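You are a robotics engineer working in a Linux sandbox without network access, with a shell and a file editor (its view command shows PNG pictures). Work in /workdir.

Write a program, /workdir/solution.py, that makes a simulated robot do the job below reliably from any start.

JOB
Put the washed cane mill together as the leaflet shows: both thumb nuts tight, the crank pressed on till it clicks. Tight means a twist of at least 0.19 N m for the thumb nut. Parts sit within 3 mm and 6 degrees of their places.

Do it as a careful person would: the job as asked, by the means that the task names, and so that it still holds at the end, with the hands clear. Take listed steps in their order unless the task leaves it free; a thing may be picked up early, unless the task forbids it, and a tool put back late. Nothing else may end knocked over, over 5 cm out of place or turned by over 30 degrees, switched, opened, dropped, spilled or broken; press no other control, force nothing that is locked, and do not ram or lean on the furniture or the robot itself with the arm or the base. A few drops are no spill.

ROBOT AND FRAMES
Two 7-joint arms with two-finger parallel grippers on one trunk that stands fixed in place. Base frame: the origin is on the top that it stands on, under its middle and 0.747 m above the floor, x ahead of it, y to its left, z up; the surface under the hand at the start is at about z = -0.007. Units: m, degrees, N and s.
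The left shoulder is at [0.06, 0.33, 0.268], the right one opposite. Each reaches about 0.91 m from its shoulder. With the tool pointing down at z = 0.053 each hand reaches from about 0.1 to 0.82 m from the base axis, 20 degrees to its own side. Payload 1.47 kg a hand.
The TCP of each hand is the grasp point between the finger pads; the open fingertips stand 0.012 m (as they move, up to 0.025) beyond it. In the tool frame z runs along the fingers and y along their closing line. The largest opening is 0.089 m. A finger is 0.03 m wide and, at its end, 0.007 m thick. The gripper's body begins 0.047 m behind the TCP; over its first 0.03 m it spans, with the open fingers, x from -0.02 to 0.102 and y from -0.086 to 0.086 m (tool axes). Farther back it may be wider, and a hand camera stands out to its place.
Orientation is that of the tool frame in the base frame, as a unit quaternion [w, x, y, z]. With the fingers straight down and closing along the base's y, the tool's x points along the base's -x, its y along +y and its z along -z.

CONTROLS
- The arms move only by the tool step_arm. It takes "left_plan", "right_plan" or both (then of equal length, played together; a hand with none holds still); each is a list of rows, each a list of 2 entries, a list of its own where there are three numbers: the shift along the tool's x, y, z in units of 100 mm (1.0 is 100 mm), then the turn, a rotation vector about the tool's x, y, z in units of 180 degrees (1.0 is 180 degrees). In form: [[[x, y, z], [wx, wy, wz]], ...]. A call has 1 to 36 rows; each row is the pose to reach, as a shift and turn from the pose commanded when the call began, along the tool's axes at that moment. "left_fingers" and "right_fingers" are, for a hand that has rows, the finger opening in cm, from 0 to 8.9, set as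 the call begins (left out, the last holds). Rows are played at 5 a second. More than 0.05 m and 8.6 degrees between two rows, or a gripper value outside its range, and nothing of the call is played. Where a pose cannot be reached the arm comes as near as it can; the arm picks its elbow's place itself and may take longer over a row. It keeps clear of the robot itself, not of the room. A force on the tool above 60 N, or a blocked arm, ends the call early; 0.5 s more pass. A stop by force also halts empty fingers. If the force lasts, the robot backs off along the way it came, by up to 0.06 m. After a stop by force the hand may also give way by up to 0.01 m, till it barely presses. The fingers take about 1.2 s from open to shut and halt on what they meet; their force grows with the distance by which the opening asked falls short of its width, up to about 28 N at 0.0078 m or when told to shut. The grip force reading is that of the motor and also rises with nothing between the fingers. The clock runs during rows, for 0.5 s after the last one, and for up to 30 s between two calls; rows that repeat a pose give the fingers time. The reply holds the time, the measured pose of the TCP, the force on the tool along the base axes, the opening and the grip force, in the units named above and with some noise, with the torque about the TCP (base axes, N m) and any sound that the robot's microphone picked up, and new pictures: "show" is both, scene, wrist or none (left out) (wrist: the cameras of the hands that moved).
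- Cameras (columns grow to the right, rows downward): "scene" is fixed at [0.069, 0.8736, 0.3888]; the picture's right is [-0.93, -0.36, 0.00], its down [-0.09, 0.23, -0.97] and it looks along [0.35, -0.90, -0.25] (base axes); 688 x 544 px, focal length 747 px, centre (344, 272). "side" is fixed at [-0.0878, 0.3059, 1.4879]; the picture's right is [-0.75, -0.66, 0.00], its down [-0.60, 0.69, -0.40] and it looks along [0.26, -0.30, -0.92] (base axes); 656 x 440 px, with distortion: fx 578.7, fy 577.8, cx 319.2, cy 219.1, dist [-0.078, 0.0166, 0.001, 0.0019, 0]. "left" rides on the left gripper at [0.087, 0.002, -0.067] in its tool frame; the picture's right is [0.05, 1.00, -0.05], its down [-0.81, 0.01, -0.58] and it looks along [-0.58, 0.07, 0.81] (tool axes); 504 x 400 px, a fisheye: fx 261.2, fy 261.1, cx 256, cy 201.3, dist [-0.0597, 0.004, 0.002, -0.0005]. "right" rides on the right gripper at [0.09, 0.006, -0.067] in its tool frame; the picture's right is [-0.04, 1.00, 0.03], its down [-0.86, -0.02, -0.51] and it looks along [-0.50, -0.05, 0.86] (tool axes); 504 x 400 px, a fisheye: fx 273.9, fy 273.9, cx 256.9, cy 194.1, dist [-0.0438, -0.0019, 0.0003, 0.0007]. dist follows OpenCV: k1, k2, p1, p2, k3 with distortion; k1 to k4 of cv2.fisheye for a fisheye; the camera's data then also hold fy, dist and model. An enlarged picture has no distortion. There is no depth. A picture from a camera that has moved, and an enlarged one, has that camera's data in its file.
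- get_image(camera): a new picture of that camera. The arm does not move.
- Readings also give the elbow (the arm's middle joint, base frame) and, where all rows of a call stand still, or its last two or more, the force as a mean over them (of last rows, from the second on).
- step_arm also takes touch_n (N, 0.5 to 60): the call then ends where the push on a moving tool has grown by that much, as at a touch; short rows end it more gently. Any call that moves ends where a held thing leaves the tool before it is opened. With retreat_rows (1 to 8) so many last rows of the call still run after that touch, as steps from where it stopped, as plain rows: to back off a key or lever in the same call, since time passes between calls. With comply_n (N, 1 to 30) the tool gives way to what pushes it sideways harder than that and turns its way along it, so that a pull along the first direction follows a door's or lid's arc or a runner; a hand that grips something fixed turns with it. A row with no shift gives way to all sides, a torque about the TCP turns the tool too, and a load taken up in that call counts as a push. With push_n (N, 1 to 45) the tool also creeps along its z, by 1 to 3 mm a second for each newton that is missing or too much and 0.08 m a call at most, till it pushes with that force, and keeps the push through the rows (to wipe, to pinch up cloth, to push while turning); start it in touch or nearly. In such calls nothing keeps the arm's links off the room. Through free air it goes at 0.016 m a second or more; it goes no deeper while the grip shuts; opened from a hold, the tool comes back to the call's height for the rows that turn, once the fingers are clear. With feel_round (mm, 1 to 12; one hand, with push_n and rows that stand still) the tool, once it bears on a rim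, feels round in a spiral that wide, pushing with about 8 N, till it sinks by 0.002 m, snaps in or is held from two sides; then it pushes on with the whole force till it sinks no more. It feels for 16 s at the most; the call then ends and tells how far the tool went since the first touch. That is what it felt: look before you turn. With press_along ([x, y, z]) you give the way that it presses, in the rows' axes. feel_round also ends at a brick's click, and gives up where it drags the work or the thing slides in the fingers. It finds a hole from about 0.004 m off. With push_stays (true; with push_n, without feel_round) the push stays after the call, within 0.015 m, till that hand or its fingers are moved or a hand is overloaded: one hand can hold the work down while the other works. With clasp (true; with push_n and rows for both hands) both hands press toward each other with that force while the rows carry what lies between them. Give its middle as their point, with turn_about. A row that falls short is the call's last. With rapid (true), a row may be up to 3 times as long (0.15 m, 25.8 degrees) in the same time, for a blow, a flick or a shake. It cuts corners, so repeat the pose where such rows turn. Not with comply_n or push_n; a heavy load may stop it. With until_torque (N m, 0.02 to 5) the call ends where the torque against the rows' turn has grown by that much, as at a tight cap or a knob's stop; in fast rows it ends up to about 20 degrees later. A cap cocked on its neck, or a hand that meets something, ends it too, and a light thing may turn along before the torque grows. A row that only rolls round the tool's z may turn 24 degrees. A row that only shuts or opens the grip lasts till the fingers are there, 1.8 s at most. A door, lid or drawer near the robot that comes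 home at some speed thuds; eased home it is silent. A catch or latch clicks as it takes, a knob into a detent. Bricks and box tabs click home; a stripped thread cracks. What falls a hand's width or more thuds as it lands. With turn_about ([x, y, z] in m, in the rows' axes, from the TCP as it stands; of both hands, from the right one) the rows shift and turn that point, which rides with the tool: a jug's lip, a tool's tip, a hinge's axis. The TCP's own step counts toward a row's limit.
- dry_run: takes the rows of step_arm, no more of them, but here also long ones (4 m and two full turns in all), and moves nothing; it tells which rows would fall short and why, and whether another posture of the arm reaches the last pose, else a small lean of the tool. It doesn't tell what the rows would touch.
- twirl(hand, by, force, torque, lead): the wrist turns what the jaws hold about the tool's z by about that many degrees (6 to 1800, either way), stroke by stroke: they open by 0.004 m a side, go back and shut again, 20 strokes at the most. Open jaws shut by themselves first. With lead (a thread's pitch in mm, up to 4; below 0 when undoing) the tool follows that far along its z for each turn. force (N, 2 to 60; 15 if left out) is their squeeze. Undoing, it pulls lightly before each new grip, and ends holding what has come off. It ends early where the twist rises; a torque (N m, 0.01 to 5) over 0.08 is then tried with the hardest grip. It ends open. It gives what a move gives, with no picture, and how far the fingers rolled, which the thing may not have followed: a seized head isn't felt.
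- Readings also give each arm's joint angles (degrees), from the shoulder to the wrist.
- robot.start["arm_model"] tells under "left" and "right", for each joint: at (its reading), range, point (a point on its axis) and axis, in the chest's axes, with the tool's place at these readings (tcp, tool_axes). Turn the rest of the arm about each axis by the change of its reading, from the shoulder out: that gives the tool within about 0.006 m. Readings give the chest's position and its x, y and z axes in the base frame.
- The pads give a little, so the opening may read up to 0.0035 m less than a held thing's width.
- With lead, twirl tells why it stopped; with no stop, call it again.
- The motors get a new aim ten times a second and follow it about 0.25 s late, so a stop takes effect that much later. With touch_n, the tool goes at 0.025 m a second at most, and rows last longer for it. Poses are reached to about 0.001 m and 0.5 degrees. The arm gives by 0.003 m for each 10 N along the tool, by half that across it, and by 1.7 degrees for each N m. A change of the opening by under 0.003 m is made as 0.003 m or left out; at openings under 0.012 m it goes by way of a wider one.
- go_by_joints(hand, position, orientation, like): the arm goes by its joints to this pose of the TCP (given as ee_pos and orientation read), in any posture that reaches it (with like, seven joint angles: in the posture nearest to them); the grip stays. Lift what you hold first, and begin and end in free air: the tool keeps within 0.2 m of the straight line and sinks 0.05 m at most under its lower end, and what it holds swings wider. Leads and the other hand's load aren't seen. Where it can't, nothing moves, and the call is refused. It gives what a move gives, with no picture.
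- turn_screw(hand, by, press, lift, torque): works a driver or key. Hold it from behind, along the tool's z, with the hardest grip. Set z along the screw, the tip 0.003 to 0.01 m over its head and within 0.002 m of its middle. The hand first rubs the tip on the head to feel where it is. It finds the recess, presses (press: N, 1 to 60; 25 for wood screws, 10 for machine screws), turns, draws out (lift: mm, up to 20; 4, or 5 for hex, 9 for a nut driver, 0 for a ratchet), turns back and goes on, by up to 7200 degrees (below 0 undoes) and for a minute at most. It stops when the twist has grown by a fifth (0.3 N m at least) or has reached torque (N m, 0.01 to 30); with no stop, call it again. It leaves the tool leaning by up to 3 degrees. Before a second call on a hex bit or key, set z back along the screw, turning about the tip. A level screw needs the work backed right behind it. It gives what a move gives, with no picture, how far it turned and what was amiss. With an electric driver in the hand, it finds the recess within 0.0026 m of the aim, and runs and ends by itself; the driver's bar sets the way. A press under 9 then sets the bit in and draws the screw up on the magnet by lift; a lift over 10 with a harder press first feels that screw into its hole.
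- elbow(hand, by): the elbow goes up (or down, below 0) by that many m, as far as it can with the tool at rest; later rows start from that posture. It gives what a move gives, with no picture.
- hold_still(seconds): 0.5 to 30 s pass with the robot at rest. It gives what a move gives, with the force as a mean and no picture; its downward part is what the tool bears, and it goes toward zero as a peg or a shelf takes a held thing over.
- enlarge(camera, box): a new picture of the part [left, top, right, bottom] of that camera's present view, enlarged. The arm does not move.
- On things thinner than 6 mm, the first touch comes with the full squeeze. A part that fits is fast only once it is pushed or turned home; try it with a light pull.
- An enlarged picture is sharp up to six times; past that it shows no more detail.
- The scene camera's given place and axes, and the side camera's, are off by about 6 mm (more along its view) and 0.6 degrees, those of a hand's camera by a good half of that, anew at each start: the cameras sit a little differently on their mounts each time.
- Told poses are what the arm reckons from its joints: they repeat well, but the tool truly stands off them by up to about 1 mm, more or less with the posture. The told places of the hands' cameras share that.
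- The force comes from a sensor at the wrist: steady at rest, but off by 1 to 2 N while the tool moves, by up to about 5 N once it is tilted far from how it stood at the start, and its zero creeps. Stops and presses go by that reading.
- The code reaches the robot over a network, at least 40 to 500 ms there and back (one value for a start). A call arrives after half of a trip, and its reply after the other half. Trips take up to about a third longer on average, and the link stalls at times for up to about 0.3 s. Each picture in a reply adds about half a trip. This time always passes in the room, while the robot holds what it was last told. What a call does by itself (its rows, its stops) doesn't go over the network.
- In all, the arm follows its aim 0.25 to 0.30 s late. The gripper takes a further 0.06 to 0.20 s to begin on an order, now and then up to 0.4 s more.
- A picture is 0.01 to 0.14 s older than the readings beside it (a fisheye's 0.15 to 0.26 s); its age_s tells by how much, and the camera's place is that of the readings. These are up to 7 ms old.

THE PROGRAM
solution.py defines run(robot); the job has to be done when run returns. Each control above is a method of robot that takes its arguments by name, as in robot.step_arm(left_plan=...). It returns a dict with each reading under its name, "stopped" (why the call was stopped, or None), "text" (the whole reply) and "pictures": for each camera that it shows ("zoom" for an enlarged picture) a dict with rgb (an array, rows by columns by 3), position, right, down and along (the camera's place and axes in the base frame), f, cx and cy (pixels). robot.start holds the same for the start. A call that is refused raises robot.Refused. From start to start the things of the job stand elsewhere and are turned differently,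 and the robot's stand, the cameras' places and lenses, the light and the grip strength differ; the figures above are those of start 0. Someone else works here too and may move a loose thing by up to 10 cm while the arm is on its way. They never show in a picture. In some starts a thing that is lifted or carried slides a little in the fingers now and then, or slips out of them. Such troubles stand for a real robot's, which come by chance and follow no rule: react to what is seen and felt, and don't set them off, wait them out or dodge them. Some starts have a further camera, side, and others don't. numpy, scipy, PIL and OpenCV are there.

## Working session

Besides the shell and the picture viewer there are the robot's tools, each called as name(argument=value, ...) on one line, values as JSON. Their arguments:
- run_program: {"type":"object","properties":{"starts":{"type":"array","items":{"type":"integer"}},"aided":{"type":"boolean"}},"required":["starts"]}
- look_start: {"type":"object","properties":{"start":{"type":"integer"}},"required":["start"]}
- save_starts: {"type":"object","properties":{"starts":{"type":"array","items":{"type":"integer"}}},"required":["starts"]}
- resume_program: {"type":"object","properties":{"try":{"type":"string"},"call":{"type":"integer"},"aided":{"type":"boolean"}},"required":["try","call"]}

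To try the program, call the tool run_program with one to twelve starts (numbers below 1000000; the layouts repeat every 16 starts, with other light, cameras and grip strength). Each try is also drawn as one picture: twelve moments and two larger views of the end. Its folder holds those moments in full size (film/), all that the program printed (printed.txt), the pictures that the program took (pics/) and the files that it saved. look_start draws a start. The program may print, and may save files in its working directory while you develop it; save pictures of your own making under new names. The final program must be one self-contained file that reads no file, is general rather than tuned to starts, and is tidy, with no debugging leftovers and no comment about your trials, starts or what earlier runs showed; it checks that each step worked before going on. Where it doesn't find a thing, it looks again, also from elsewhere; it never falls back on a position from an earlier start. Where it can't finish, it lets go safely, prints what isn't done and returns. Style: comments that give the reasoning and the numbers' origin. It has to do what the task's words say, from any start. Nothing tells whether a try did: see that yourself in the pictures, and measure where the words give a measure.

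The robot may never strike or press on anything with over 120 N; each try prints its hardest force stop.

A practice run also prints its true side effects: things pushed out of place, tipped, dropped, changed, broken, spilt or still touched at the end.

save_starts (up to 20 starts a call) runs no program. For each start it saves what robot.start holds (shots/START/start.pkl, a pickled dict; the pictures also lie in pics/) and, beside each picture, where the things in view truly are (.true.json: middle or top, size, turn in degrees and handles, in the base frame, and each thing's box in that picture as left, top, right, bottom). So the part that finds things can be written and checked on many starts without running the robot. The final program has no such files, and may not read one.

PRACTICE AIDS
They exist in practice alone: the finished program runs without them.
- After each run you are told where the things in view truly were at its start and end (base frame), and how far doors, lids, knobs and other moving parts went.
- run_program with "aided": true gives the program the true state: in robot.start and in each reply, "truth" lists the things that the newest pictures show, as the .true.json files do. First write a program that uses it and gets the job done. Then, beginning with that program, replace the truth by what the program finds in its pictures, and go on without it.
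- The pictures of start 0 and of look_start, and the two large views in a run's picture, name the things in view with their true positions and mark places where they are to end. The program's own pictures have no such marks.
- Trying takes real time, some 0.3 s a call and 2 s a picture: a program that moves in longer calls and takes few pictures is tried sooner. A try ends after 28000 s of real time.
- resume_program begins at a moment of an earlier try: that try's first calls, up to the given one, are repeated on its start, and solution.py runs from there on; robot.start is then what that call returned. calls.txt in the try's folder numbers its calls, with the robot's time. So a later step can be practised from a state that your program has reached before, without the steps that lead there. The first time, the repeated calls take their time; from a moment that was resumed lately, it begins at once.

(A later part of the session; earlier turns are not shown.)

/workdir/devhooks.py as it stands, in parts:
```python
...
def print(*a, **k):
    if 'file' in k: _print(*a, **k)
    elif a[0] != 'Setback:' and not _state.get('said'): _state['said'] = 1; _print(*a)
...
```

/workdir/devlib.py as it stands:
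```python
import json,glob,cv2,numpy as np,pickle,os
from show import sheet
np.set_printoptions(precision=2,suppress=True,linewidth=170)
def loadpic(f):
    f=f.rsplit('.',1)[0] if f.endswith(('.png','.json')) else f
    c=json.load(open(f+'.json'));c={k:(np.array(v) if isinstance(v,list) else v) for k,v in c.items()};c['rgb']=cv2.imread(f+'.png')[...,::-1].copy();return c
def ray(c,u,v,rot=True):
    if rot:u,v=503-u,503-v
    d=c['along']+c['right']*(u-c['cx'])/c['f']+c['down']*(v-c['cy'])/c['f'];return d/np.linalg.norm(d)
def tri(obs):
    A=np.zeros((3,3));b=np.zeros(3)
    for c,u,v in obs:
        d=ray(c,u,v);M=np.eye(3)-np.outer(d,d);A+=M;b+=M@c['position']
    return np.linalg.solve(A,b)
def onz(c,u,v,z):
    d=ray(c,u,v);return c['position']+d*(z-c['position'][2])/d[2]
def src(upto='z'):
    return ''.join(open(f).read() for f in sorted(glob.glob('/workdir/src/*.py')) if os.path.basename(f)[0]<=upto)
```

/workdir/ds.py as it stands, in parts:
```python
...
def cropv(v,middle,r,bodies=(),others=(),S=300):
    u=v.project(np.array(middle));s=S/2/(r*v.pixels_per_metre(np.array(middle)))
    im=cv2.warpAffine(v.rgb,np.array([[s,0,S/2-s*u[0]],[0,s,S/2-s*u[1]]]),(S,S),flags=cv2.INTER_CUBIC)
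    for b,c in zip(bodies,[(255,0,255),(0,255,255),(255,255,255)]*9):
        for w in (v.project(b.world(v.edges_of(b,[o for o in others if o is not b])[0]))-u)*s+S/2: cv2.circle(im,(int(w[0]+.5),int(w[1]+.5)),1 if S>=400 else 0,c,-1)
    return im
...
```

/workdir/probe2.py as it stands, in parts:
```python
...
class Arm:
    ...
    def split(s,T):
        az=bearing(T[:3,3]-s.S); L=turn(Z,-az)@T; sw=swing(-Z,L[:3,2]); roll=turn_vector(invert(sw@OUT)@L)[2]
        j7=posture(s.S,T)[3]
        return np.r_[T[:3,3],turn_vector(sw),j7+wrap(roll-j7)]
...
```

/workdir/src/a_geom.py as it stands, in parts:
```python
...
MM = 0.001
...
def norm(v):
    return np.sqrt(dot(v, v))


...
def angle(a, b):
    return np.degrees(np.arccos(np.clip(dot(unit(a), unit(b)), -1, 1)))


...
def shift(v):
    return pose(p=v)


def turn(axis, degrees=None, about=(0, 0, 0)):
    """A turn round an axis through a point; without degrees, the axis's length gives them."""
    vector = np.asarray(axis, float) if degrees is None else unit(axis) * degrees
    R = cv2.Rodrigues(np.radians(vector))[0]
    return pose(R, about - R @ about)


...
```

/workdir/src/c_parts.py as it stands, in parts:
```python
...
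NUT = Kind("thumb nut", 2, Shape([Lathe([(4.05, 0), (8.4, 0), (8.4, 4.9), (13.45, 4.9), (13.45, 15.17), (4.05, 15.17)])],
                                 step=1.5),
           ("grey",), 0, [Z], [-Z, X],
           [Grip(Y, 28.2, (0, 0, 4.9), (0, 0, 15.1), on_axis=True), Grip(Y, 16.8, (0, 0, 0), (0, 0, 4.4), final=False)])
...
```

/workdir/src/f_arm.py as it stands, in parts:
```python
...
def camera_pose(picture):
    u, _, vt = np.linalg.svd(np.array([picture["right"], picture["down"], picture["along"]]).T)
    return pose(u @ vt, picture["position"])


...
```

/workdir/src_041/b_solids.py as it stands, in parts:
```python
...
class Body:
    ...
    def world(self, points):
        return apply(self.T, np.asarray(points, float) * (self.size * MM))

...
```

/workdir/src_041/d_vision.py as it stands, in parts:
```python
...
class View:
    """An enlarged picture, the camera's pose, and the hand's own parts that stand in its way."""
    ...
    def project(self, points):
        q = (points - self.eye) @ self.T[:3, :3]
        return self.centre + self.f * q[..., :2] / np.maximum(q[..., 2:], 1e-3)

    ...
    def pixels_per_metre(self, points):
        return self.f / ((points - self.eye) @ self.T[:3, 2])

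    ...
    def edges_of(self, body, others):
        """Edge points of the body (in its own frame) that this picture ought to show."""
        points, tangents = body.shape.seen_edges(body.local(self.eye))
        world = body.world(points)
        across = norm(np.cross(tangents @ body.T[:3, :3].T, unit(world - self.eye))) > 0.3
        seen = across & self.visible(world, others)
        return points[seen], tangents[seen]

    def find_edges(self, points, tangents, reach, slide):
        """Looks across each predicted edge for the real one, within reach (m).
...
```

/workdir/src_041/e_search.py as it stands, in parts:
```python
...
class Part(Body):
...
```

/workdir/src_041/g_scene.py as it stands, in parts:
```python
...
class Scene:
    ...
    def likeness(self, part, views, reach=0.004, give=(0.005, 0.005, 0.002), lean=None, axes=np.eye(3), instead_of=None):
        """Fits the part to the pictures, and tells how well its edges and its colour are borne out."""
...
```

```bash
cd /workdir && export OPENBLAS_NUM_THREADS=1 && cat runs/043_start210/printed.txt | head -40; ls runs/043_start210/pics | wc -l; f=$(ls runs/043_start210/pics/*_zoom.json | tail -1); cat $f; grep -n "def camera_pose" -A12 src/*.py; grep -n "def look" -A32 src/f_arm.py | head -80
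```

```text
Setback: the thumb nut isn't where it was seen
Setback: the thumb nut isn't where it was seen
Setback: the thumb nut isn't where it was seen
Setback: the thumb nut isn't where it was seen
Setback: the thumb nut isn't where it was seen
Setback: the fingers can't get at the thumb nut
Setback: the fingers can't get at the thumb nut
Setback: the thumb nut can't be got at
Setback: the fingers can't get at the thumb nut
Setback: the fingers can't get at the thumb nut
Setback: the thumb nut can't be got at
Setback: the thumb nut isn't where it was seen
Setback: the thumb nut isn't where it was seen
Setback: the fingers can't get at the thumb nut
Setback: the fingers can't get at the thumb nut
Not done: thumb nut tight on its stud (right)
Not done: crank clicked onto the long axle
1422
{"position": [0.409, 0.7029, 0.4479], "right": [0.7586, -0.6098, -0.2292], "down": [-0.4151, -0.7237, 0.5514], "along": [-0.5021, -0.3231, -0.8022], "f": 646.6, "cx": 53.5, "cy": 330.1, "age_s": 0.156}src/f_arm.py:48:def camera_pose(picture):
src/f_arm.py-49-    u, _, vt = np.linalg.svd(np.array([picture["right"], picture["down"], picture["along"]]).T)
src/f_arm.py-50-    return pose(u @ vt, picture["position"])
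src/f_arm.py-51-
src/f_arm.py-52-
src/f_arm.py-53-@functools.cache
src/f_arm.py-54-def finger_shape(width_mm):
src/f_arm.py-55-    """Half a hand, as its camera sees it: the pad, the finger, its outer link and the front of the gripper's body."""
src/f_arm.py-56-    tip, y = fingertip(width_mm * MM) / MM, width_mm / 2
src/f_arm.py-57-    link = [(x, y + out, tip - back) for x in (-12, 12) for out, back in ((0, 38), (20, 38), (56, 72), (56, 85), (0, 85))]
src/f_arm.py-58-    return Shape([box((-17, 17), (y - 1.5, y + 9), (tip - 43, tip + 1)), box((-10, 10), (y, y + 17), (tip - 75, tip - 4)),
src/f_arm.py-59-                  Convex(link), box((-27, 27), (0, 55), (-90, -44))], step=10)
src/f_arm.py-60-
248:    def look(self, points):
249-        """An enlarged picture that takes in these points."""
250-        q = apply(invert(self.T @ self.mount @ self.correction), np.asarray(points))
251-        off_axis = np.arctan2(norm(q[:, :2]), q[:, 2])
252-        bent = off_axis * np.polyval([*self.lens["dist"][::-1], 1], off_axis ** 2)
253-        uv = unit(q[:, :2]) * bent[:, None] * [self.lens["f"], self.lens["fy"]] + [self.lens["cx"], self.lens["cy"]]
254-        limit = np.array(self.lens["rgb"].shape[1::-1])
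255-        # No use in enlarging over six times; a box that is too wide can't be undistorted.
256-        half = np.clip(np.ptp(uv, axis=0).max() / 2, limit[0] / 12, 170)
257-        middle = np.clip((uv.min(0) + uv.max(0)) / 2, half, limit - half)
258-        box = [int(v) for v in (*(middle - half), *(middle + half))]
259-        picture = self.robot.enlarge(camera=self.side, box=box)["pictures"]["zoom"]
260-        # The camera's pose is told with more digits than the tool's; the mount's place improves with each reading.
261-        told = camera_pose(picture)
262-        T = told @ invert(self.mount)
263-        self.mount = shift(0.1 * (T[:3, 3] - self.T[:3, 3]) @ T[:3, :3]) @ self.mount
264-        self.T = told @ invert(self.mount)
265-        return View(picture, told @ self.correction, self.screens(self.T, self.width), self.gains)
266-
267-    def close_up(self, body, radius=0):
268-        return self.look(ball(body.middle, radius or 1.15 * body.radius + 0.004))
269-
270-    def faces(self, points):
271-        camera = self.T @ self.mount
272-        return angle(points - camera[:3, 3], camera[:3, 2]) < 42
273-
274-    def screens(self, T, width):
275-        """What the arm itself puts in its camera's way: the fingers and the upper link."""
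276-        link = shift(self.shoulder) @ swing(Z, self.posture(T)[2][-1] - self.shoulder)
277-        return [Body(UPPER_LINK, link), *(Body(finger_shape(round(width / MM)), T @ turn(Z, a)) for a in (0, 180))]
278-
279-
280-def ball(middle, radius):
```

```bash
cd /workdir && cat src/e_search.py; grep -n "NUT" src/c_parts.py
```

```text
# ----------------------------------------------------------------------------
# Searching a picture for a kind of part
# ----------------------------------------------------------------------------

# Hue from and to (degrees), saturation from and to; wide, since light and paint vary.
COLOURS = {"green": (105, 185, 0.18, 1), "yellow": (26, 72, 0.4, 1), "red": (-30, 22, 0.38, 1),
           "brown": (-5, 36, 0.25, 1), "grey": (0, 360, 0, 0.2)}
DIRECTIONS = 8      # edge directions told apart
FEATURES = 72       # edge points in a template
CELL = 100 * MM     # over this much of the table, a part looks the same wherever it lies


class Part(Body):
    def __init__(self, kind, T, size):
        super().__init__(kind.shape, T, size)
        self.kind, self.fitted, self.likeness = kind, False, 1.0
        self.certain = False    # whether it has been told from its twin, from near by and all round
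        self.balks = 0          # how often no way was found to take it
        self.leeway = 6         # by how many degrees it may lie off the pose that its grasp was planned for

    @property
    def bottom(self):
        return self.world(self.shape.hull)[:, 2].min()

    @property
    def tippy(self):
        return self.middle[2] > self.bottom + 0.032

    @property
    def attitude(self):
        return pose(self.T[:3, :3])

    def twin(self):
        """What is easily taken for this part: a roller with the other axle, or the part itself the other way round."""
        if self.kind is CHUTE:
            return Part(CHUTE, turn(Z, 180, self.middle) @ self.T, self.size)
        if self.kind.turns == TEETH:
            return Part(LONG_ROLLER if self.kind is SHORT_ROLLER else SHORT_ROLLER, self.T, self.size)
        if not self.kind.turns or self.kind is FEED_PLATE:
            return Part(self.kind, turn(self.T[:3, 0], 180, self.middle) @ self.T, self.size)
        return None

    def square_up(self):
        """A part that stands upright to within what the cameras err by does so exactly."""
        if self.T[2, 2] > 0 and np.ptp(self.world(self.shape.skin * [1, 1, 0])[:, 2]) < 0.0026:
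            self.T = swing(self.T[:3, 2], Z, self.middle) @ self.T

    def overlaps(self, other):
        apart = norm(self.middle - other.middle)
        return apart < 0.012 or apart < self.radius + other.radius and any(
            np.mean(a.distance(b.world(b.shape.core)) < 0) > 0.08 for a, b in ((self, other), (other, self)))

    def turned_from(self, T):
        """Degrees between this pose and T, not counting turns that leave the part looking the same."""
        lean = angle(self.T[:3, 2], T[:3, 2])
        if not self.kind.turns or lean > 90:
            return lean
        spin = turn_vector(invert(T) @ swing(self.T[:3, 2], T[:3, 2]) @ self.T)[2]
        return np.hypot(lean, wrap(spin, 360 / self.kind.turns))


def colour_gains(views):
    """Most of what lies round the mill is the grey table top: these gains make it grey."""
    pixels = np.vstack([cv2.resize(view.rgb, (60, 60), interpolation=cv2.INTER_AREA).reshape(-1, 3) for view in views]) + 1.0
    tints = pixels / pixels.mean(1, keepdims=True)
    tint = np.median(tints, axis=0)
    return 1 / np.median(tints[np.argsort(norm(tints - tint))[:len(tints) // 3]], axis=0)


def colour_mask(rgb, gains, colours):
    hue, saturation, _ = cv2.split(cv2.cvtColor(rgb * gains + np.float32(4), cv2.COLOR_RGB2HSV))
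    mask = np.zeros(hue.shape, bool)
    for h0, h1, s0, s1 in map(COLOURS.get, colours):
        mask |= ((hue - h0) % 360 <= h1 - h0) & (saturation >= s0) & (saturation <= s1)
    return mask


def edge_maps(rgb):
    """For each direction, how much every pixel looks like an edge that runs so (0 to 255)."""
    image = cv2.GaussianBlur(cv2.transform(rgb.astype(np.float32), OPPONENT), (0, 0), 0.7)
    gx, gy = (cv2.Sobel(image, cv2.CV_32F, i, 1 - i, scale=1 / 8) for i in (1, 0))
    c, s = dot(gy, gy) - dot(gx, gx), -2 * dot(gx, gy)
    energy = np.hypot(c, s) + 1e-6
    # Strength levels off early, so that a dark nut on a dark table counts like a bright cup.
    strength = 255 * energy / (energy + (1 + 0.015 * image[..., 0]) ** 2)
    return [(strength * np.maximum((c * np.cos(a) + s * np.sin(a)) / energy, 0) ** 2).astype(np.uint8)
            for a in np.arange(DIRECTIONS) * 2 * np.pi / DIRECTIONS]


@functools.cache
def template(shape, direction):
    points, tangents = shape.seen_edges(shape.middle + 400 * unit(direction))
    across = norm(np.cross(tangents, unit(direction))) > 0.5
    chosen = np.linspace(0, across.sum() - 1, FEATURES).astype(int)
    return np.array([points[across][chosen] - shape.middle, tangents[across][chosen]])


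def attitudes(kind, fallen):
    """Each way of lying, at every heading that looks different."""
    for rest in kind.rests + kind.falls * fallen:
        upright = abs(rest[2, 2]) > 0.999
        span = 360 if not upright else 360 // kind.turns if kind.turns else 1
        for heading in range(0, span, 15):
            yield turn(Z, heading) @ rest


class Matcher:
    """Lays templates over edge maps that are smeared and thinned out by a stride."""

    def __init__(self, view, maps, zoom, stride, shape, size, level):
        self.view, self.zoom, self.shape, self.scale, self.level = view, zoom / stride, shape, size * MM, level
        smear = np.ones((max(3, 2 * stride - 1),) * 2)
        self.maps = np.array([cv2.dilate(m, smear)[::stride, ::stride] for m in maps])
        self.pad = int(2 * shape.radius + CELL / MM) // stride + 2
        self.padded = np.pad(self.maps, ((0, 0), (self.pad,) * 2, (self.pad,) * 2))

    def middles(self, turns, pixel):
        drop = ((self.shape.hull - self.shape.middle) @ turns[:, 2].T).min(0) * self.scale
        return self.view.on_level(np.tile(np.divide(pixel, self.zoom), (len(turns), 1)), self.level - drop[:, None])

    def scores(self, turns, corner, side):
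        """Mean edge strength under each turned template, with its middle at each pixel of a square."""
        view, centre = self.view, np.add(corner, side / 2)
        middles = self.middles(turns, centre)
        directions = np.round(unit(np.einsum("ni,nij->nj", view.eye - middles, turns)) * 3).astype(int)
        features = np.array([template(self.shape, tuple(d)) for d in directions.tolist()])
        features = features @ np.swapaxes(turns, 1, 2)[:, None] * self.scale
        points = view.project(middles[:, None] + features[:, 0])
        slant = np.round(bearing(view.project(middles[:, None] + features.sum(1)) - points) / 180 * DIRECTIONS)
        windows = np.lib.stride_tricks.sliding_window_view(self.padded, (side, side), (1, 2))
        at = np.clip(np.round(points * self.zoom - side / 2) + self.pad, 0, np.array(windows.shape[2:0:-1]) - 1).astype(int)
        return windows[slant.astype(int) % DIRECTIONS, at[..., 1], at[..., 0]].sum(1, dtype=np.uint16) / np.float32(255 * FEATURES)

    def everywhere(self, turns, side):
        rows, columns = self.maps.shape[1:]
        scores = np.zeros((len(turns), rows + side, columns + side), np.float32)
        for row, column in itertools.product(range(0, rows, side), range(0, columns, side)):
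            near = self.maps[:, max(row - 8, 0):row + side + 8, max(column - 8, 0):column + side + 8]
            if (near.max((1, 2)) > 128).sum() >= DIRECTIONS / 2:
                scores[:, row:row + side, column:column + side] = self.scores(turns, (column, row), side)
        return scores[:, :rows, :columns]

    def best_near(self, kind, R, uv):
        spread = [0] if not kind.turns and abs(R[2, 2]) > 0.999 else np.arange(-9, 10, 3)
        turns = np.array([turn(Z, a)[:3, :3] @ R for a in spread])
        corner = np.round(uv * self.zoom).astype(int) - 6
        scores = self.scores(turns, corner, 13)
        i, row, column = np.unravel_index(scores.argmax(), scores.shape)
        T = pose(turns[i], self.middles(turns[[i]], corner + [column, row])[0]) @ shift(-self.shape.middle * self.scale)
        return scores.max(), Part(kind, T, self.scale / MM)


def search(view, kinds, level, size, fallen=False):
    """Likely places of such parts lying at about that level: for each a score and its rival poses, the best first."""
    middle = view.on_level(np.array([view.rgb.shape[1::-1]]) / 2, level)
    zoom = min(1.0, 1000 / view.pixels_per_metre(middle)[0])
    per_metre = view.pixels_per_metre(middle)[0] * zoom
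    small = cv2.resize(view.rgb, None, fx=zoom, fy=zoom, interpolation=cv2.INTER_AREA)
    maps, places = edge_maps(small), []
    for kind in kinds:
        tinted = maps * cv2.dilate(colour_mask(small, view.gains, kind.colours).astype(np.uint8), np.ones((5, 5)))
        # Headings 15 degrees apart leave the far ends an eighth of the radius off: the first pass allows for that.
        stride = int(np.clip(round(kind.shape.radius * MM * per_metre / 11), 2, 8))
        coarse, fine = (Matcher(view, tinted, zoom, s, kind.shape, size, level) for s in (stride, (stride + 2) // 4))
        turns = np.array(list(attitudes(kind, fallen)))[:, :3, :3]
        scores = coarse.everywhere(turns, int(CELL * per_metre / stride))
        best = scores.max(0)
        peaks = (best > 0.42) & (best >= cv2.dilate(best, np.ones((9, 9))))
        for row, column in sorted(np.argwhere(peaks), key=lambda rc: -best[tuple(rc)])[:kind.count + 3]:
            around = scores[:, max(row - 2, 0):row + 3, max(column - 2, 0):column + 3].max((1, 2))
            rivals = sorted((fine.best_near(kind, turns[i], np.array([column, row]) / coarse.zoom)
                             for i in np.argsort(-around)[:10] if around[i] > 0.8 * around.max()), key=lambda r: -r[0])
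            distinct = []
            for score, part in rivals:
                if score > 0.8 * rivals[0][0] and all(part.turned_from(other.T) > 15 for other in distinct):
                    distinct.append(part)
            places.append((rivals[0][0], distinct))
    return sorted(places, key=lambda place: -place[0])


99:NUT = Kind("thumb nut", 2, Shape([Lathe([(4.05, 0), (8.4, 0), (8.4, 4.9), (13.45, 4.9), (13.45, 15.17), (4.05, 15.17)])],
110:KINDS = (BUSH, LONG_ROLLER, SHORT_ROLLER, FEED_PLATE, CUP, STRAINER, CHUTE, TOP_PLATE, NUT, CRANK)
137:            *(Step(NUT, f"tight on its stud ({side})", (x, 0, plate_top), STUD_TOP - plate_top, proud=10.5)
```

```bash
cd /workdir && export OPENBLAS_NUM_THREADS=1 && cat > t_nut.py <<'EOF'
from ds import *
d='runs/043_start210';P=np.array((0.384,0.044,0.006))
ims=[]
for f in sorted(glob.glob(d+'/pics/*_zoom.json'),key=lambda f:int(os.path.basename(f).split('_')[0])):
    j=json.load(open(f));T=camera_pose(j)
    q=(P-T[:3,3])@T[:3,:3]
    if q[2]<0.02 or norm(q)>0.3: continue
    j['rgb']=cv2.imread(f[:-4]+'png')[...,::-1].copy();v=View(j,T)
    u=v.project(P)/np.array(v.rgb.shape[1::-1])
    if np.abs(u-0.5).max()<0.12:
        q=Part(NUT,shift(P-0.0077*Z),1.01);sc=Scene();l=sc.likeness(q,[v],0.006)
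        q2=Part(NUT,turn(X,180,P)@shift(P-0.0077*Z),1.01);l2=sc.likeness(q2,[v],0.006)
        im=cropv(v,P,0.024,S=260);print(os.path.basename(f),round(l,2),round(q.support,2),round(l2,2),round(q2.support,2),norm(P-v.eye).round(3),im[120:140,100:110].mean((0,1)).round(),im[:20,:20].mean((0,1)).round(),v.rgb.shape)
        im=(255*(im/255.)**0.6).astype(np.uint8)
        cv2.putText(im,f'{os.path.basename(f)[:4]} {l:.2f} {l2:.2f} d{norm(P-v.eye):.2f}',(3,15),0,0.48,(255,255,0),1);ims.append(im)
ims=ims[:15];ims+=[ims[0]*0]*(-len(ims)%5)
cv2.imwrite('v/nut210.png',np.vstack([np.hstack(ims[i:i+5]) for i in range(0,len(ims),5)])[...,::-1])
EOF
python3 t_nut.py; sed -n 95,104p src/c_parts.py
```

```text
795_zoom.json 0.37 0.37 0.18 0.18 0.143 [24. 28. 26.] [27. 27. 25.] (504, 504, 3)
855_zoom.json 0.38 0.38 0.3 0.3 0.145 [21. 26. 26.] [69. 74. 72.] (504, 504, 3)
TOP_PLATE = Kind("top plate", 1, Shape([box((-121.2, 121.2), (-19.8, 19.8), (0, PLATE))],
                                       [*(bore(10.1, 0, PLATE, x) for x in ROLLERS_X),
                                        *(bore(4.58, 0, PLATE, x) for x in POSTS_X)], step=3),
                 ("green",), 2, [Z], [], [Grip(Y, 39.7, (-16, 0, 0), (16, 0, PLATE))])
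NUT = Kind("thumb nut", 2, Shape([Lathe([(4.05, 0), (8.4, 0), (8.4, 4.9), (13.45, 4.9), (13.45, 15.17), (4.05, 15.17)])],
                                 step=1.5),
           ("grey",), 0, [Z], [-Z, X],
           [Grip(Y, 28.2, (0, 0, 4.9), (0, 0, 15.1), on_axis=True), Grip(Y, 16.8, (0, 0, 0), (0, 0, 4.4), final=False)])
CRANK = Kind("crank", 1, Shape([Lathe([(7.3, 0), (12.27, 0), (12.27, HUB), (0, HUB), (0, HUB_BORE), (6, HUB_BORE), (6, 1.3)]),
                                box((9, 111.9), (-6.95, 6.95), (8.0, 15.3)),
```

View /workdir/v/nut210.png

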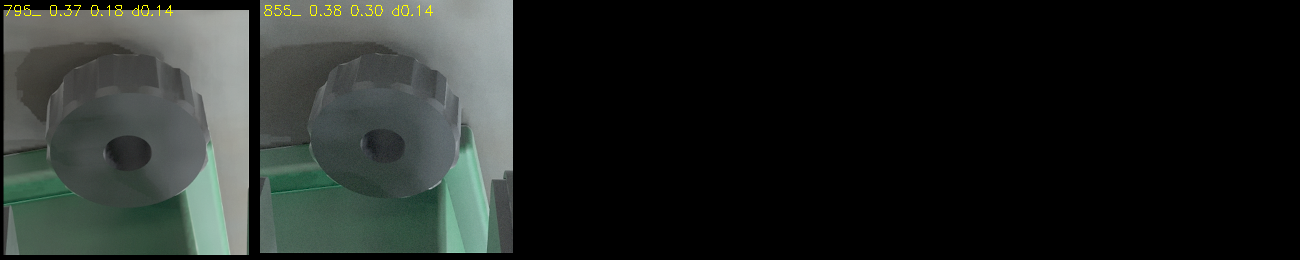

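```bash
cd /workdir && export OPENBLAS_NUM_THREADS=1 && cat > t_nut2.py <<'EOF'
from ds import *
d='runs/043_start210';P=np.array((0.384,0.044,0.006))
ims=[]
for n in (795,855):
    f=f'{d}/pics/{n}_zoom.json'
    j=json.load(open(f));T=camera_pose(j)
    j['rgb']=cv2.imread(f[:-4]+'png')[...,::-1].copy();v=View(j,T)
    for size in (0.98,1.0,1.02):
      for reach in (0.002,0.004,0.006):
        q=Part(NUT,shift(P-0.0077*Z),size);sc=Scene();l=sc.likeness(q,[v],reach);print(n,size,reach,round(l,2),q.seen,((q.middle-P)/MM).round(1))
    q=Part(NUT,shift(P-0.0077*Z),1.01);l=sc.likeness(q,[v],0.004)
    p,t=v.edges_of(q,[]);w=q.world(p);off,con,ac,_=v.find_edges(w,t@q.T[:3,:3].T,0.0005,np.zeros(2))
    im=(255*(v.rgb/255.)**0.55).astype(np.uint8)
    for u,o,c in zip(v.project(w),off,con):
        ok=abs(o)<2.5*np.hypot(0.5,0.0001*v.pixels_per_metre(q.middle))
        cv2.circle(im,(int(u[0]),int(u[1])),2,(0,255,0) if c>0 and ok else (255,255,0) if c>0 else (255,0,0),-1)
    ims.append(im)
cv2.imwrite('v/nut210b.png',np.hstack(ims)[...,::-1])
EOF
python3 t_nut2.py; sed -n 1,214p src/b_solids.py | grep -n "class Shape" -A60 | head -90
```

```text
795 0.98 0.002 0.17 120 [-0.2  0.3  0. ]
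795 0.98 0.004 0.36 119 [6.1 0.1 1.6]
795 0.98 0.006 0.28 119 [4.5 0.6 0.3]
795 1.0 0.002 0.37 119 [ 7.5 -0.7  3.6]
795 1.0 0.004 0.36 119 [4.9 0.2 0.8]
795 1.0 0.006 0.37 118 [4.5 0.2 0.4]
795 1.02 0.002 0.37 119 [ 5.6 -0.4  2. ]
795 1.02 0.004 0.39 118 [ 5.7 -0.4  2. ]
795 1.02 0.006 0.37 118 [ 5.6 -0.4  2. ]
855 0.98 0.002 0.27 117 [ 1.6  0.1 -1.6]
855 0.98 0.004 0.37 117 [ 3.1 -0.1 -0.5]
855 0.98 0.006 0.38 117 [ 3.1 -0.1 -0.5]
855 1.0 0.002 0.39 117 [ 1.6  0.4 -1.8]
855 1.0 0.004 0.41 117 [ 1.7  0.4 -1.8]
855 1.0 0.006 0.41 117 [ 1.4  0.4 -2.1]
855 1.02 0.002 0.35 117 [ 1.2  0.5 -2. ]
855 1.02 0.004 0.37 117 [ 0.8  0.8 -2.4]
855 1.02 0.006 0.38 117 [ 0.8  0.8 -2.4]
131:class Shape:
132-    """Solids joined together, less their bores; step is the spacing of the edge points."""
133-
134-    def __init__(self, solids, bores=(), step=2.0):
135-        self.solids, self.bores, self.step = solids, bores, step
136-        every = [(s.drawn, *s.edges(step)) for s in (*solids, *bores)]
137-        self.hull = np.vstack([p for _, p, _ in every])
138-        self.low, self.high = self.hull.min(0), self.hull.max(0)
139-        self.middle, self.corners = (self.low + self.high) / 2, np.array(list(itertools.product(*zip(self.low, self.high))))
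140-        self.radius, self.skin = norm(self.hull - self.middle).max(), self.hull[::len(self.hull) // 150 + 1]
141-        drawn = np.concatenate([np.full(len(p), d) for d, p, _ in every]) & (self.distance(self.hull) > -0.2)
142-        self.points, self.tangents = self.hull[drawn], np.vstack([t for _, _, t in every])[drawn]
143-
144-    @functools.cached_property
145-    def core(self):
146-        """Points spread through the inside."""
147-        points = np.random.default_rng(0).uniform(self.low, self.high, (4000, 3))
148-        return points[self.distance(points) < -0.5][:200]
149-
150-    def distance(self, points):
151-        d = self.solids[0].distance(points)
152-        for solid in self.solids[1:]:
153-            d = np.minimum(d, solid.distance(points))
154-        for bore in self.bores:
155-            d = np.maximum(d, -bore.distance(points))
156-        return d
157-
158-    def hides(self, points, eye, margin=-0.15):
159-        """Which points have this shape (grown by margin) between them and the eye."""
160-        rays = unit(eye - points) + 1e-12
161-        a, b = (self.low - 1 - margin - points) / rays, (self.high + 1 + margin - points) / rays
162-        t = np.maximum(np.minimum(a, b).max(1), 0.5)
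163-        end = np.minimum(np.maximum(a, b).min(1), norm(eye - points))
164-        hidden = np.zeros(len(points), bool)
165-        live = np.flatnonzero(t < end)
166-        for i in range(40):
167-            if not len(live):
168-                break
169-            d = self.distance(points[live] + t[live, None] * rays[live]) - margin
170-            hidden[live[d < 0]] = True
171-            t[live] += np.maximum(d, 0.5 + 0.12 * i)
172-            live = live[(d >= 0) & (t[live] < end[live])]
173-        return hidden
174-
175-    def seen_edges(self, eye):
176-        lines = [(self.points, self.tangents)] + [s.outline(eye, self.step) for s in self.solids if s.drawn]
177-        points, tangents = (np.vstack(part) for part in zip(*lines))
178-        seen = ~self.hides(points, eye)
179-        return points[seen], tangents[seen]
180-
181-
182-class Body:
183-    """A shape standing somewhere; size is this kit's size against the nominal drawing."""
184-
185-    def __init__(self, shape, T, size=1.0):
186-        self.shape, self.T, self.size = shape, T, size
187-
188-    def world(self, points):
189-        return apply(self.T, np.asarray(points, float) * (self.size * MM))
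190-
191-    def local(self, points):
```

View /workdir/v/nut210b.png

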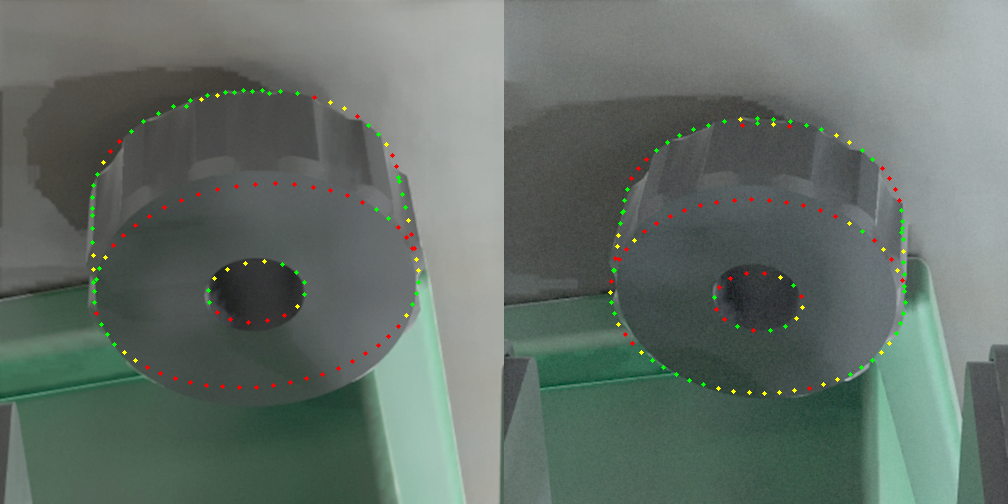

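```bash
cd /workdir && sed -n 1,130p src/b_solids.py; sed -n 182,214p src/b_solids.py
```

```text
# ----------------------------------------------------------------------------
# Solids. One description serves twice: its signed distance tells what a hand
# would hit and what hides what, and its edges are fitted to the pictures.
# Lengths in this section are millimetres.
# ----------------------------------------------------------------------------

class Convex:
    """The hull of some corners, or several copies of it spaced evenly round z."""

    def __init__(self, corners, frame=np.eye(4), copies=1, drawn=True):
        corners = np.array(corners, float)
        self.middle, self.half = (corners.min(0) + corners.max(0)) / 2, np.ptp(corners, axis=0) / 2
        self.frame, self.inverse, self.copies, self.drawn = frame, invert(frame), copies, drawn
        hull = ConvexHull(corners)
        planes = hull.equations
        self.slanted = np.unique(planes[np.abs(planes[:, :3]).max(1) < 0.9999].round(4), axis=0)
        creases = {tuple(sorted(set(hull.simplices[i]) & set(hull.simplices[k])))
                   for i, beside in enumerate(hull.neighbors) for k in beside if planes[i, :3] @ planes[k, :3] < 0.95}
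        self.creases = corners[np.array(sorted(creases))]

    def distance(self, points):
        q = apply(self.inverse, points)
        if self.copies > 1:
            r, a = np.hypot(q[:, 0], q[:, 1]), np.radians(wrap(bearing(q), 360 / self.copies))
            q = np.column_stack([r * np.cos(a), r * np.sin(a), q[:, 2]])
        x, y, z = (np.abs(q[:, i] - self.middle[i]) - self.half[i] for i in range(3))
        outside = np.sqrt(np.maximum(x, 0) ** 2 + np.maximum(y, 0) ** 2 + np.maximum(z, 0) ** 2)
        d = outside + np.minimum(np.maximum(np.maximum(x, y), z), 0)
        for plane in self.slanted:
            d = np.maximum(d, q @ plane[:3] + plane[3])
        return d

    def edges(self, step):
        points, tangents = [], []
        for a, b in self.creases:
            n = int(norm(b - a) / step + 0.1)
            points += [a + (b - a) * (i + 1) / (n + 1) for i in range(n)]
            tangents += [unit(b - a)] * n
        frames = [self.frame @ turn(Z, 360 * i / self.copies) for i in range(self.copies)]
        points, tangents = np.reshape(points, (-1, 3)), np.reshape(tangents, (-1, 3))
        return (np.vstack([apply(F, points) for F in frames]),
                np.vstack([tangents @ F[:3, :3].T for F in frames]))

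    def outline(self, eye, step):
        return np.zeros((0, 3)), np.zeros((0, 3))


def box(x, y, z, frame=np.eye(4), drawn=True):
    return Convex(list(itertools.product(x, y, z)), frame, drawn=drawn)


class Lathe:
    """A turned solid; its section is a list of (radius, height), counterclockwise."""

    CELL = 0.15

    def __init__(self, section, frame=np.eye(4), drawn=True):
        self.section = np.array(section, float)
        self.frame, self.inverse, self.drawn = frame, invert(frame), drawn
        self.sides = [(a, b) for a, b in zip(self.section, np.roll(self.section, -1, 0)) if a[0] + b[0] > 0]
        self.low, self.high = np.array([0, self.section[:, 1].min() - 2]), self.section.max(0) + 2
        self.table = None

    def tabulate(self):
        r, z = np.meshgrid(*(np.arange(lo, hi + self.CELL, self.CELL, dtype=np.float32)
                             for lo, hi in zip(self.low, self.high)), indexing="ij")
        nearest, inside = np.full(r.shape, 1e3, np.float32), np.zeros(r.shape, bool)
        for (r0, z0), (r1, z1) in self.sides:
            dr, dz = r1 - r0, z1 - z0
            t = np.clip(((r - r0) * dr + (z - z0) * dz) / (dr * dr + dz * dz), 0, 1)
            nearest = np.minimum(nearest, np.hypot(r - r0 - t * dr, z - z0 - t * dz))
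            if dz:
                inside ^= ((z0 > z) != (z1 > z)) & (r < r0 + (z - z0) * dr / dz)
        self.table = np.where(inside, -nearest, nearest).astype(np.float32)

    def distance(self, points):
        if self.table is None:
            self.tabulate()
        q = apply(self.inverse, points)
        r, z = np.sqrt(q[:, 0] ** 2 + q[:, 1] ** 2), q[:, 2]
        rc, zc = np.minimum(r, self.high[0]), np.clip(z, self.low[1], self.high[1])
        near = self.table[(rc / self.CELL + 0.5).astype(int), ((zc - self.low[1]) / self.CELL + 0.5).astype(int)]
        beyond = np.sqrt((r - rc) ** 2 + (z - zc) ** 2)
        return np.where(beyond > 0, np.maximum(np.sqrt(near ** 2 + beyond ** 2), beyond + 2), near)

    def placed(self, r, z, azimuth, tangent):
        points = np.column_stack([r * np.cos(azimuth), r * np.sin(azimuth), z + 0 * azimuth])
        return apply(self.frame, points), np.column_stack(tangent) @ self.frame[:3, :3].T

    def edges(self, step):
        rings = []
        for r, z in self.section[self.section[:, 0] > 0]:
            a = np.linspace(0, 2 * np.pi, max(16, int(2 * np.pi * r / step)), endpoint=False)
            rings.append(self.placed(r, z, a, (-np.sin(a), np.cos(a), 0 * a)))
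        return [np.vstack(part) for part in zip(*rings)]

    def outline(self, eye, step):
        """The lines along which the outer faces turn away from the eye."""
        e = apply(self.inverse, eye)
        lines = [(np.zeros((0, 3)), np.zeros((0, 3)))]
        for a, b in self.sides:
            n = int(norm(b - a) / step)
            dr, dz = unit(b - a)
            if n and dz > 0.3:
                r, z = (a + ((np.arange(n) + 1) / (n + 1))[:, None] * (b - a)).T
                cosine = (r + dr / dz * (e[2] - z)) / max(np.hypot(e[0], e[1]), 1e-6)
                ok = np.abs(cosine) < 0.95
                for sign in (-1, 1):
                    az = np.arctan2(e[1], e[0]) + sign * np.arccos(cosine[ok])
                    lines.append(self.placed(r[ok], z[ok], az, (dr * np.cos(az), dr * np.sin(az), dz + 0 * az)))
        return [np.vstack(part) for part in zip(*lines)]


def rod(radius, z0, z1, x=0.0, y=0.0, frame=np.eye(4), drawn=True):
    return Lathe([(0, z0), (radius, z0), (radius, z1), (0, z1)], frame @ shift((x, y, 0)), drawn)


def bore(radius, z0, z1, x=0.0, y=0.0, frame=np.eye(4)):
    """A round hole. It cuts 1 mm beyond its rims, so that no skin is left over its mouth."""
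    hole = rod(radius, z0, z1, x, y, frame)
    hole.distance = rod(radius, z0 - 1, z1 + 1, x, y, frame).distance
    return hole


def slot(x, y, z):
    hole = box(x, y, z)
    hole.distance = box(x, y, (z[0], z[1] + 1)).distance
    return hole


class Body:
    """A shape standing somewhere; size is this kit's size against the nominal drawing."""

    def __init__(self, shape, T, size=1.0):
        self.shape, self.T, self.size = shape, T, size

    def world(self, points):
        return apply(self.T, np.asarray(points, float) * (self.size * MM))

    def local(self, points):
        return (points - self.T[:3, 3]) @ self.T[:3, :3] / (self.size * MM)

    @property
    def middle(self):
        return self.world(self.shape.middle)

    @property
    def radius(self):
        return self.shape.radius * self.size * MM

    def distance(self, points, within=0.06):
        """Signed distance in metres; beyond `within`, that of the bounding box will do."""
        q = self.local(points)
        d = norm(np.maximum(np.maximum(self.shape.low - q, q - self.shape.high), 0))
        near = d * (self.size * MM) < within
        if near.any():
            d[near] = self.shape.distance(q[near])
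        return d * (self.size * MM)

    def hides(self, points, eye, margin=1.0):
        return self.shape.hides(self.local(points), self.local(eye), margin)
```

```bash
cd /workdir && export OPENBLAS_NUM_THREADS=1 && cat > t_nut3.py <<'EOF'
from ds import *
d='runs/043_start210';P=np.array((0.384,0.044,0.006))
def V(n):
    f=f'{d}/pics/{n:03d}_zoom.json'
    j=json.load(open(f));T=camera_pose(j)
    j['rgb']=cv2.imread(f[:-4]+'png')[...,::-1].copy();return View(j,T)
for n in (795,855):
    v=V(n)
    for size in (0.98,1.0,1.02):
        q=Part(NUT,shift(P-0.0077*Z),size);sc=Scene();l=sc.likeness(q,[v],0.004,lean=(6,6,10));print(n,size,round(l,2),q.seen,((q.middle-P)/MM).round(1),'tilt',angle(q.T[:3,2],Z).round(1),q.T[:3,2].round(2))
ims=[]
for f in sorted(glob.glob(d+'/pics/*_zoom.json'),key=lambda f:int(os.path.basename(f).split('_')[0])):
    n=int(os.path.basename(f).split('_')[0])
    j=json.load(open(f));T=camera_pose(j);q=(P-T[:3,3])@T[:3,:3]
    u=np.array([j['cx'],j['cy']])+j['f']*q[:2]/q[2]
    if q[2]>0.02 and (u>20).all() and (u<484).all():
        v=V(n);ims.append((n,v))
print([n for n,_ in ims])
pick=[ims[int(i)] for i in np.linspace(0,len(ims)-1,15)]
out=[]
for n,v in pick:
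    im=cropv(v,P,0.05,S=260);im=(255*(im/255.)**0.6).astype(np.uint8)
    cv2.putText(im,f'{n} d{norm(P-v.eye):.2f}',(3,15),0,0.48,(255,255,0),1);out.append(im)
cv2.imwrite('v/nut210c.png',np.vstack([np.hstack(out[i:i+5]) for i in range(0,15,5)])[...,::-1])
EOF
python3 t_nut3.py
```

```text
795 0.98 0.6 112 [ 5.3 -0.1  2.7] tilt 9.0 [0.16 0.01 0.99]
795 1.0 0.59 113 [3.5 0.2 1.1] tilt 8.7 [0.15 0.01 0.99]
795 1.02 0.58 112 [2.4 0.3 0. ] tilt 8.0 [0.14 0.01 0.99]
855 0.98 0.61 117 [ 1.8  0.3 -1.4] tilt 5.7 [0.1  0.   0.99]
855 1.0 0.46 117 [ 1.2  0.4 -1.9] tilt 3.6 [0.06 0.01 1.  ]
855 1.02 0.38 117 [ 1.7  0.3 -1.9] tilt 4.0 [0.05 0.04 1.  ]
[10, 15, 19, 24, 29, 32, 36, 47, 51, 54, 61, 65, 68, 87, 95, 114, 133, 138, 175, 257, 274, 276, 281, 283, 303, 352, 362, 401, 429, 460, 497, 555, 557, 561, 562, 577, 593, 596, 598, 602, 603, 606, 609, 631, 709, 714, 779, 783, 789, 793, 795, 799, 800, 802, 805, 806, 807, 822, 828, 836, 839, 845, 853, 855, 859, 860, 861, 862, 865, 867, 873, 874, 877, 878, 900, 907, 924, 941, 946, 1010, 1017, 1035, 1052, 1057, 1206, 1213, 1230, 1247, 1252, 1316, 1323, 1340, 1357, 1362, 1426, 1433, 1450, 1467, 1472, 1503, 1519, 1525, 1545]
```

View /workdir/v/nut210c.png

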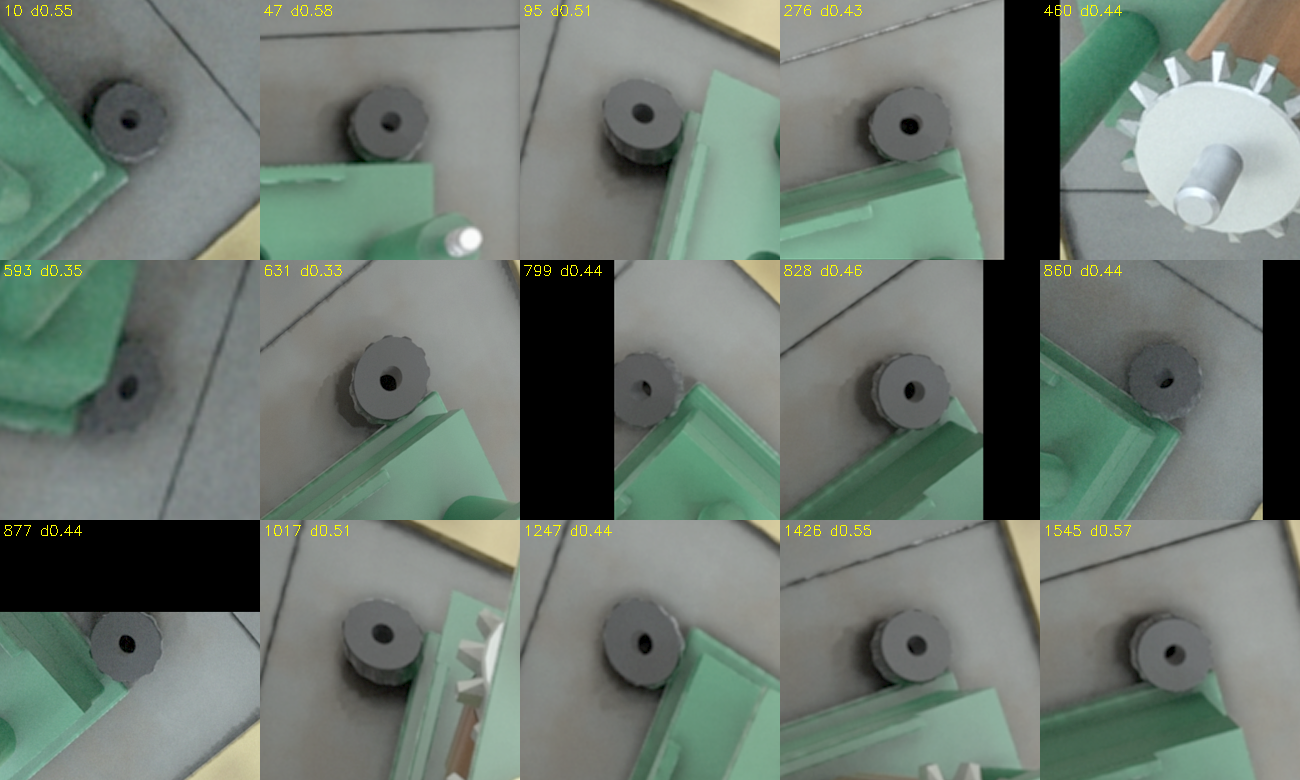

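```bash
cd /workdir && export OPENBLAS_NUM_THREADS=1 && cat lg.sh; cat devhooks.py | head -60; for d in runs/040_* runs/041_*; do grep -hE "locate (thumb nut|bush|flanged)" $d/log.txt $d/printed.txt 2>/dev/null | awk -v d=$d '{print d, $0}'; done > /tmp/loc.txt; wc -l /tmp/loc.txt; head -3 /tmp/loc.txt
```

```text
#!/bin/bash
# lg.sh RUN_startS : carries and troubles, compact
grep -n "== carry\|TROUBLE\|CRASH" /workdir/runs/$1/log.txt | sed -E 's/ cpu[0-9]+//; s/short-axle roller/SR/g; s/long-axle roller/LR/g; s/== carry [^|]*\|/>/; s/([0-9])\.[0-9]+/\1/g; s/ +/ /g' | cut -c1-150

# ---- dev only
import pickle, time as _time, traceback as _tb
np.set_printoptions(precision=2, suppress=True, linewidth=200)
_state = dict(t=0.0, n=0, calls=0, truth=None)
def log(*a):
    print(f"[{_state['t']:.0f}s c{_state['calls']} cpu{_time.process_time():.0f}]", *[round(float(x), 2) if isinstance(x, (float, np.floating)) else np.array(x) if isinstance(x, list) else x for x in a], file=open('log.txt', 'a'))
_call, _look = Arm.call, Arm.look
def _dcall(self, control, aim=None, **k):
    _state['calls'] += 1
    try: r = _call(self, control, aim, **k)
    except Refusal as e:
        _state['calls'] -= 1; log('REFUSED', str(e)[:200], self.side, k.get('position'), k.get('like')); raise
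    _state['t'] = r['t']
    opts = {a: b for a, b in k.items() if not a.endswith('_plan') and a not in ('position', 'orientation', 'like', 'hand')}
    print(_state['calls'], self.side, control, opts, '->', r['text'].replace('\n', ' | '), file=open('replies.txt', 'a'))
    return r
def _dlook(self, points):
    _state['calls'] += 1
    v = _look(self, points)
    v.n = _state['n'] = _state['n'] + 1
    with open('views.pkl', 'ab') as f:
        pickle.dump(dict(n=v.n, call=_state['calls'], side=self.side, T=self.T, w=self.width, C=v.T, gains=self.gains, f=v.f, cx=v.centre[0] + .5, cy=v.centre[1] + .5), f)
    return v
Arm.call, Arm.look = _dcall, _dlook
# checkpoints: state before each carry, for resume_program (RESUME = path of a ck file)
import os as _os
RESUME = None
def _checkpoint(self):
    sc = self.scene
    pickle.dump(dict(calls=_state['calls'], M=sc.mill.T, stand=getattr(sc, 'stand', None), size=sc.mill.size, parts=[(p.kind.name, p.T, p.fitted, p.likeness) for p in sc.parts],
                     steps=[sc.parts.index(s.part) if s.part else None for s in self.steps],
                     arms=[dict(mount=a.mount, correction=a.correction, gains=a.gains, parked=a.parked) for a in self.arms]), open(f"ck{_state['calls']}.pkl", 'wb'))
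    if not _os.path.exists('start.pkl'):
        st = self.arms[0].robot.start
        pickle.dump(dict(arm_model=st['arm_model'], pictures={s: st['pictures'][s] for s in ('left', 'right')}), open('start.pkl', 'wb'))
Job.checkpoint = _checkpoint
def restore(job, f):
    ck = pickle.load(open(f, 'rb')); sc = job.scene; sc.mill = Part(MILL, ck['M'], ck['size']); K = {k.name: k for k in KINDS}
    sc.stand = ck.get('stand') or [(x, 202 + y, z) for x in (119, 551) for y, z in LEAFLET_SECTION]; sc.furniture.append(Shape([Convex(sc.stand)], step=10))
    for k, T, fitted, like in ck['parts']:
        p = Part(K[k], T, ck['size']); p.fitted, p.likeness = fitted, like; sc.parts.append(p)
    for s, i in zip(job.steps, ck['steps']): s.part = None if i is None else sc.parts[i]
    for a, d in zip(job.arms, ck['arms']): vars(a).update(d)
    _state['calls'] = ck['calls']
_init, _look_round, _advance = Job.__init__, Job.look_round, Job.advance
def _dinit(self, robot):
    if RESUME: robot.start.update(pickle.load(open(_os.path.dirname(RESUME) + '/start.pkl', 'rb')))
    _init(self, robot)
Job.__init__ = _dinit
Job.look_round = lambda self: restore(self, RESUME) if RESUME else _look_round(self)
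UPTO = 99
class _Enough(Exception): pass
def _dadvance(self, step):
    if self.steps.index(step) >= UPTO: raise _Enough
    _advance(self, step)
Job.advance = _dadvance
_print = print
def print(*a, **k):
    if 'file' in k: _print(*a, **k)
493 /tmp/loc.txt
runs/040_start33 [188s c141 cpu91] locate bush 0.92 147 [-0.76 -0.36  0.  ] tilt 0.11 z 0.38
runs/040_start33 [197s c143 cpu91] locate bush 0.9 164 [-0.22 -0.19 -0.35] tilt 0.06 z 0.04
runs/040_start33 [253s c175 cpu95] locate bush 0.94 147 [-0.19  0.25 -0.15] tilt 0.06 z 0.55
```

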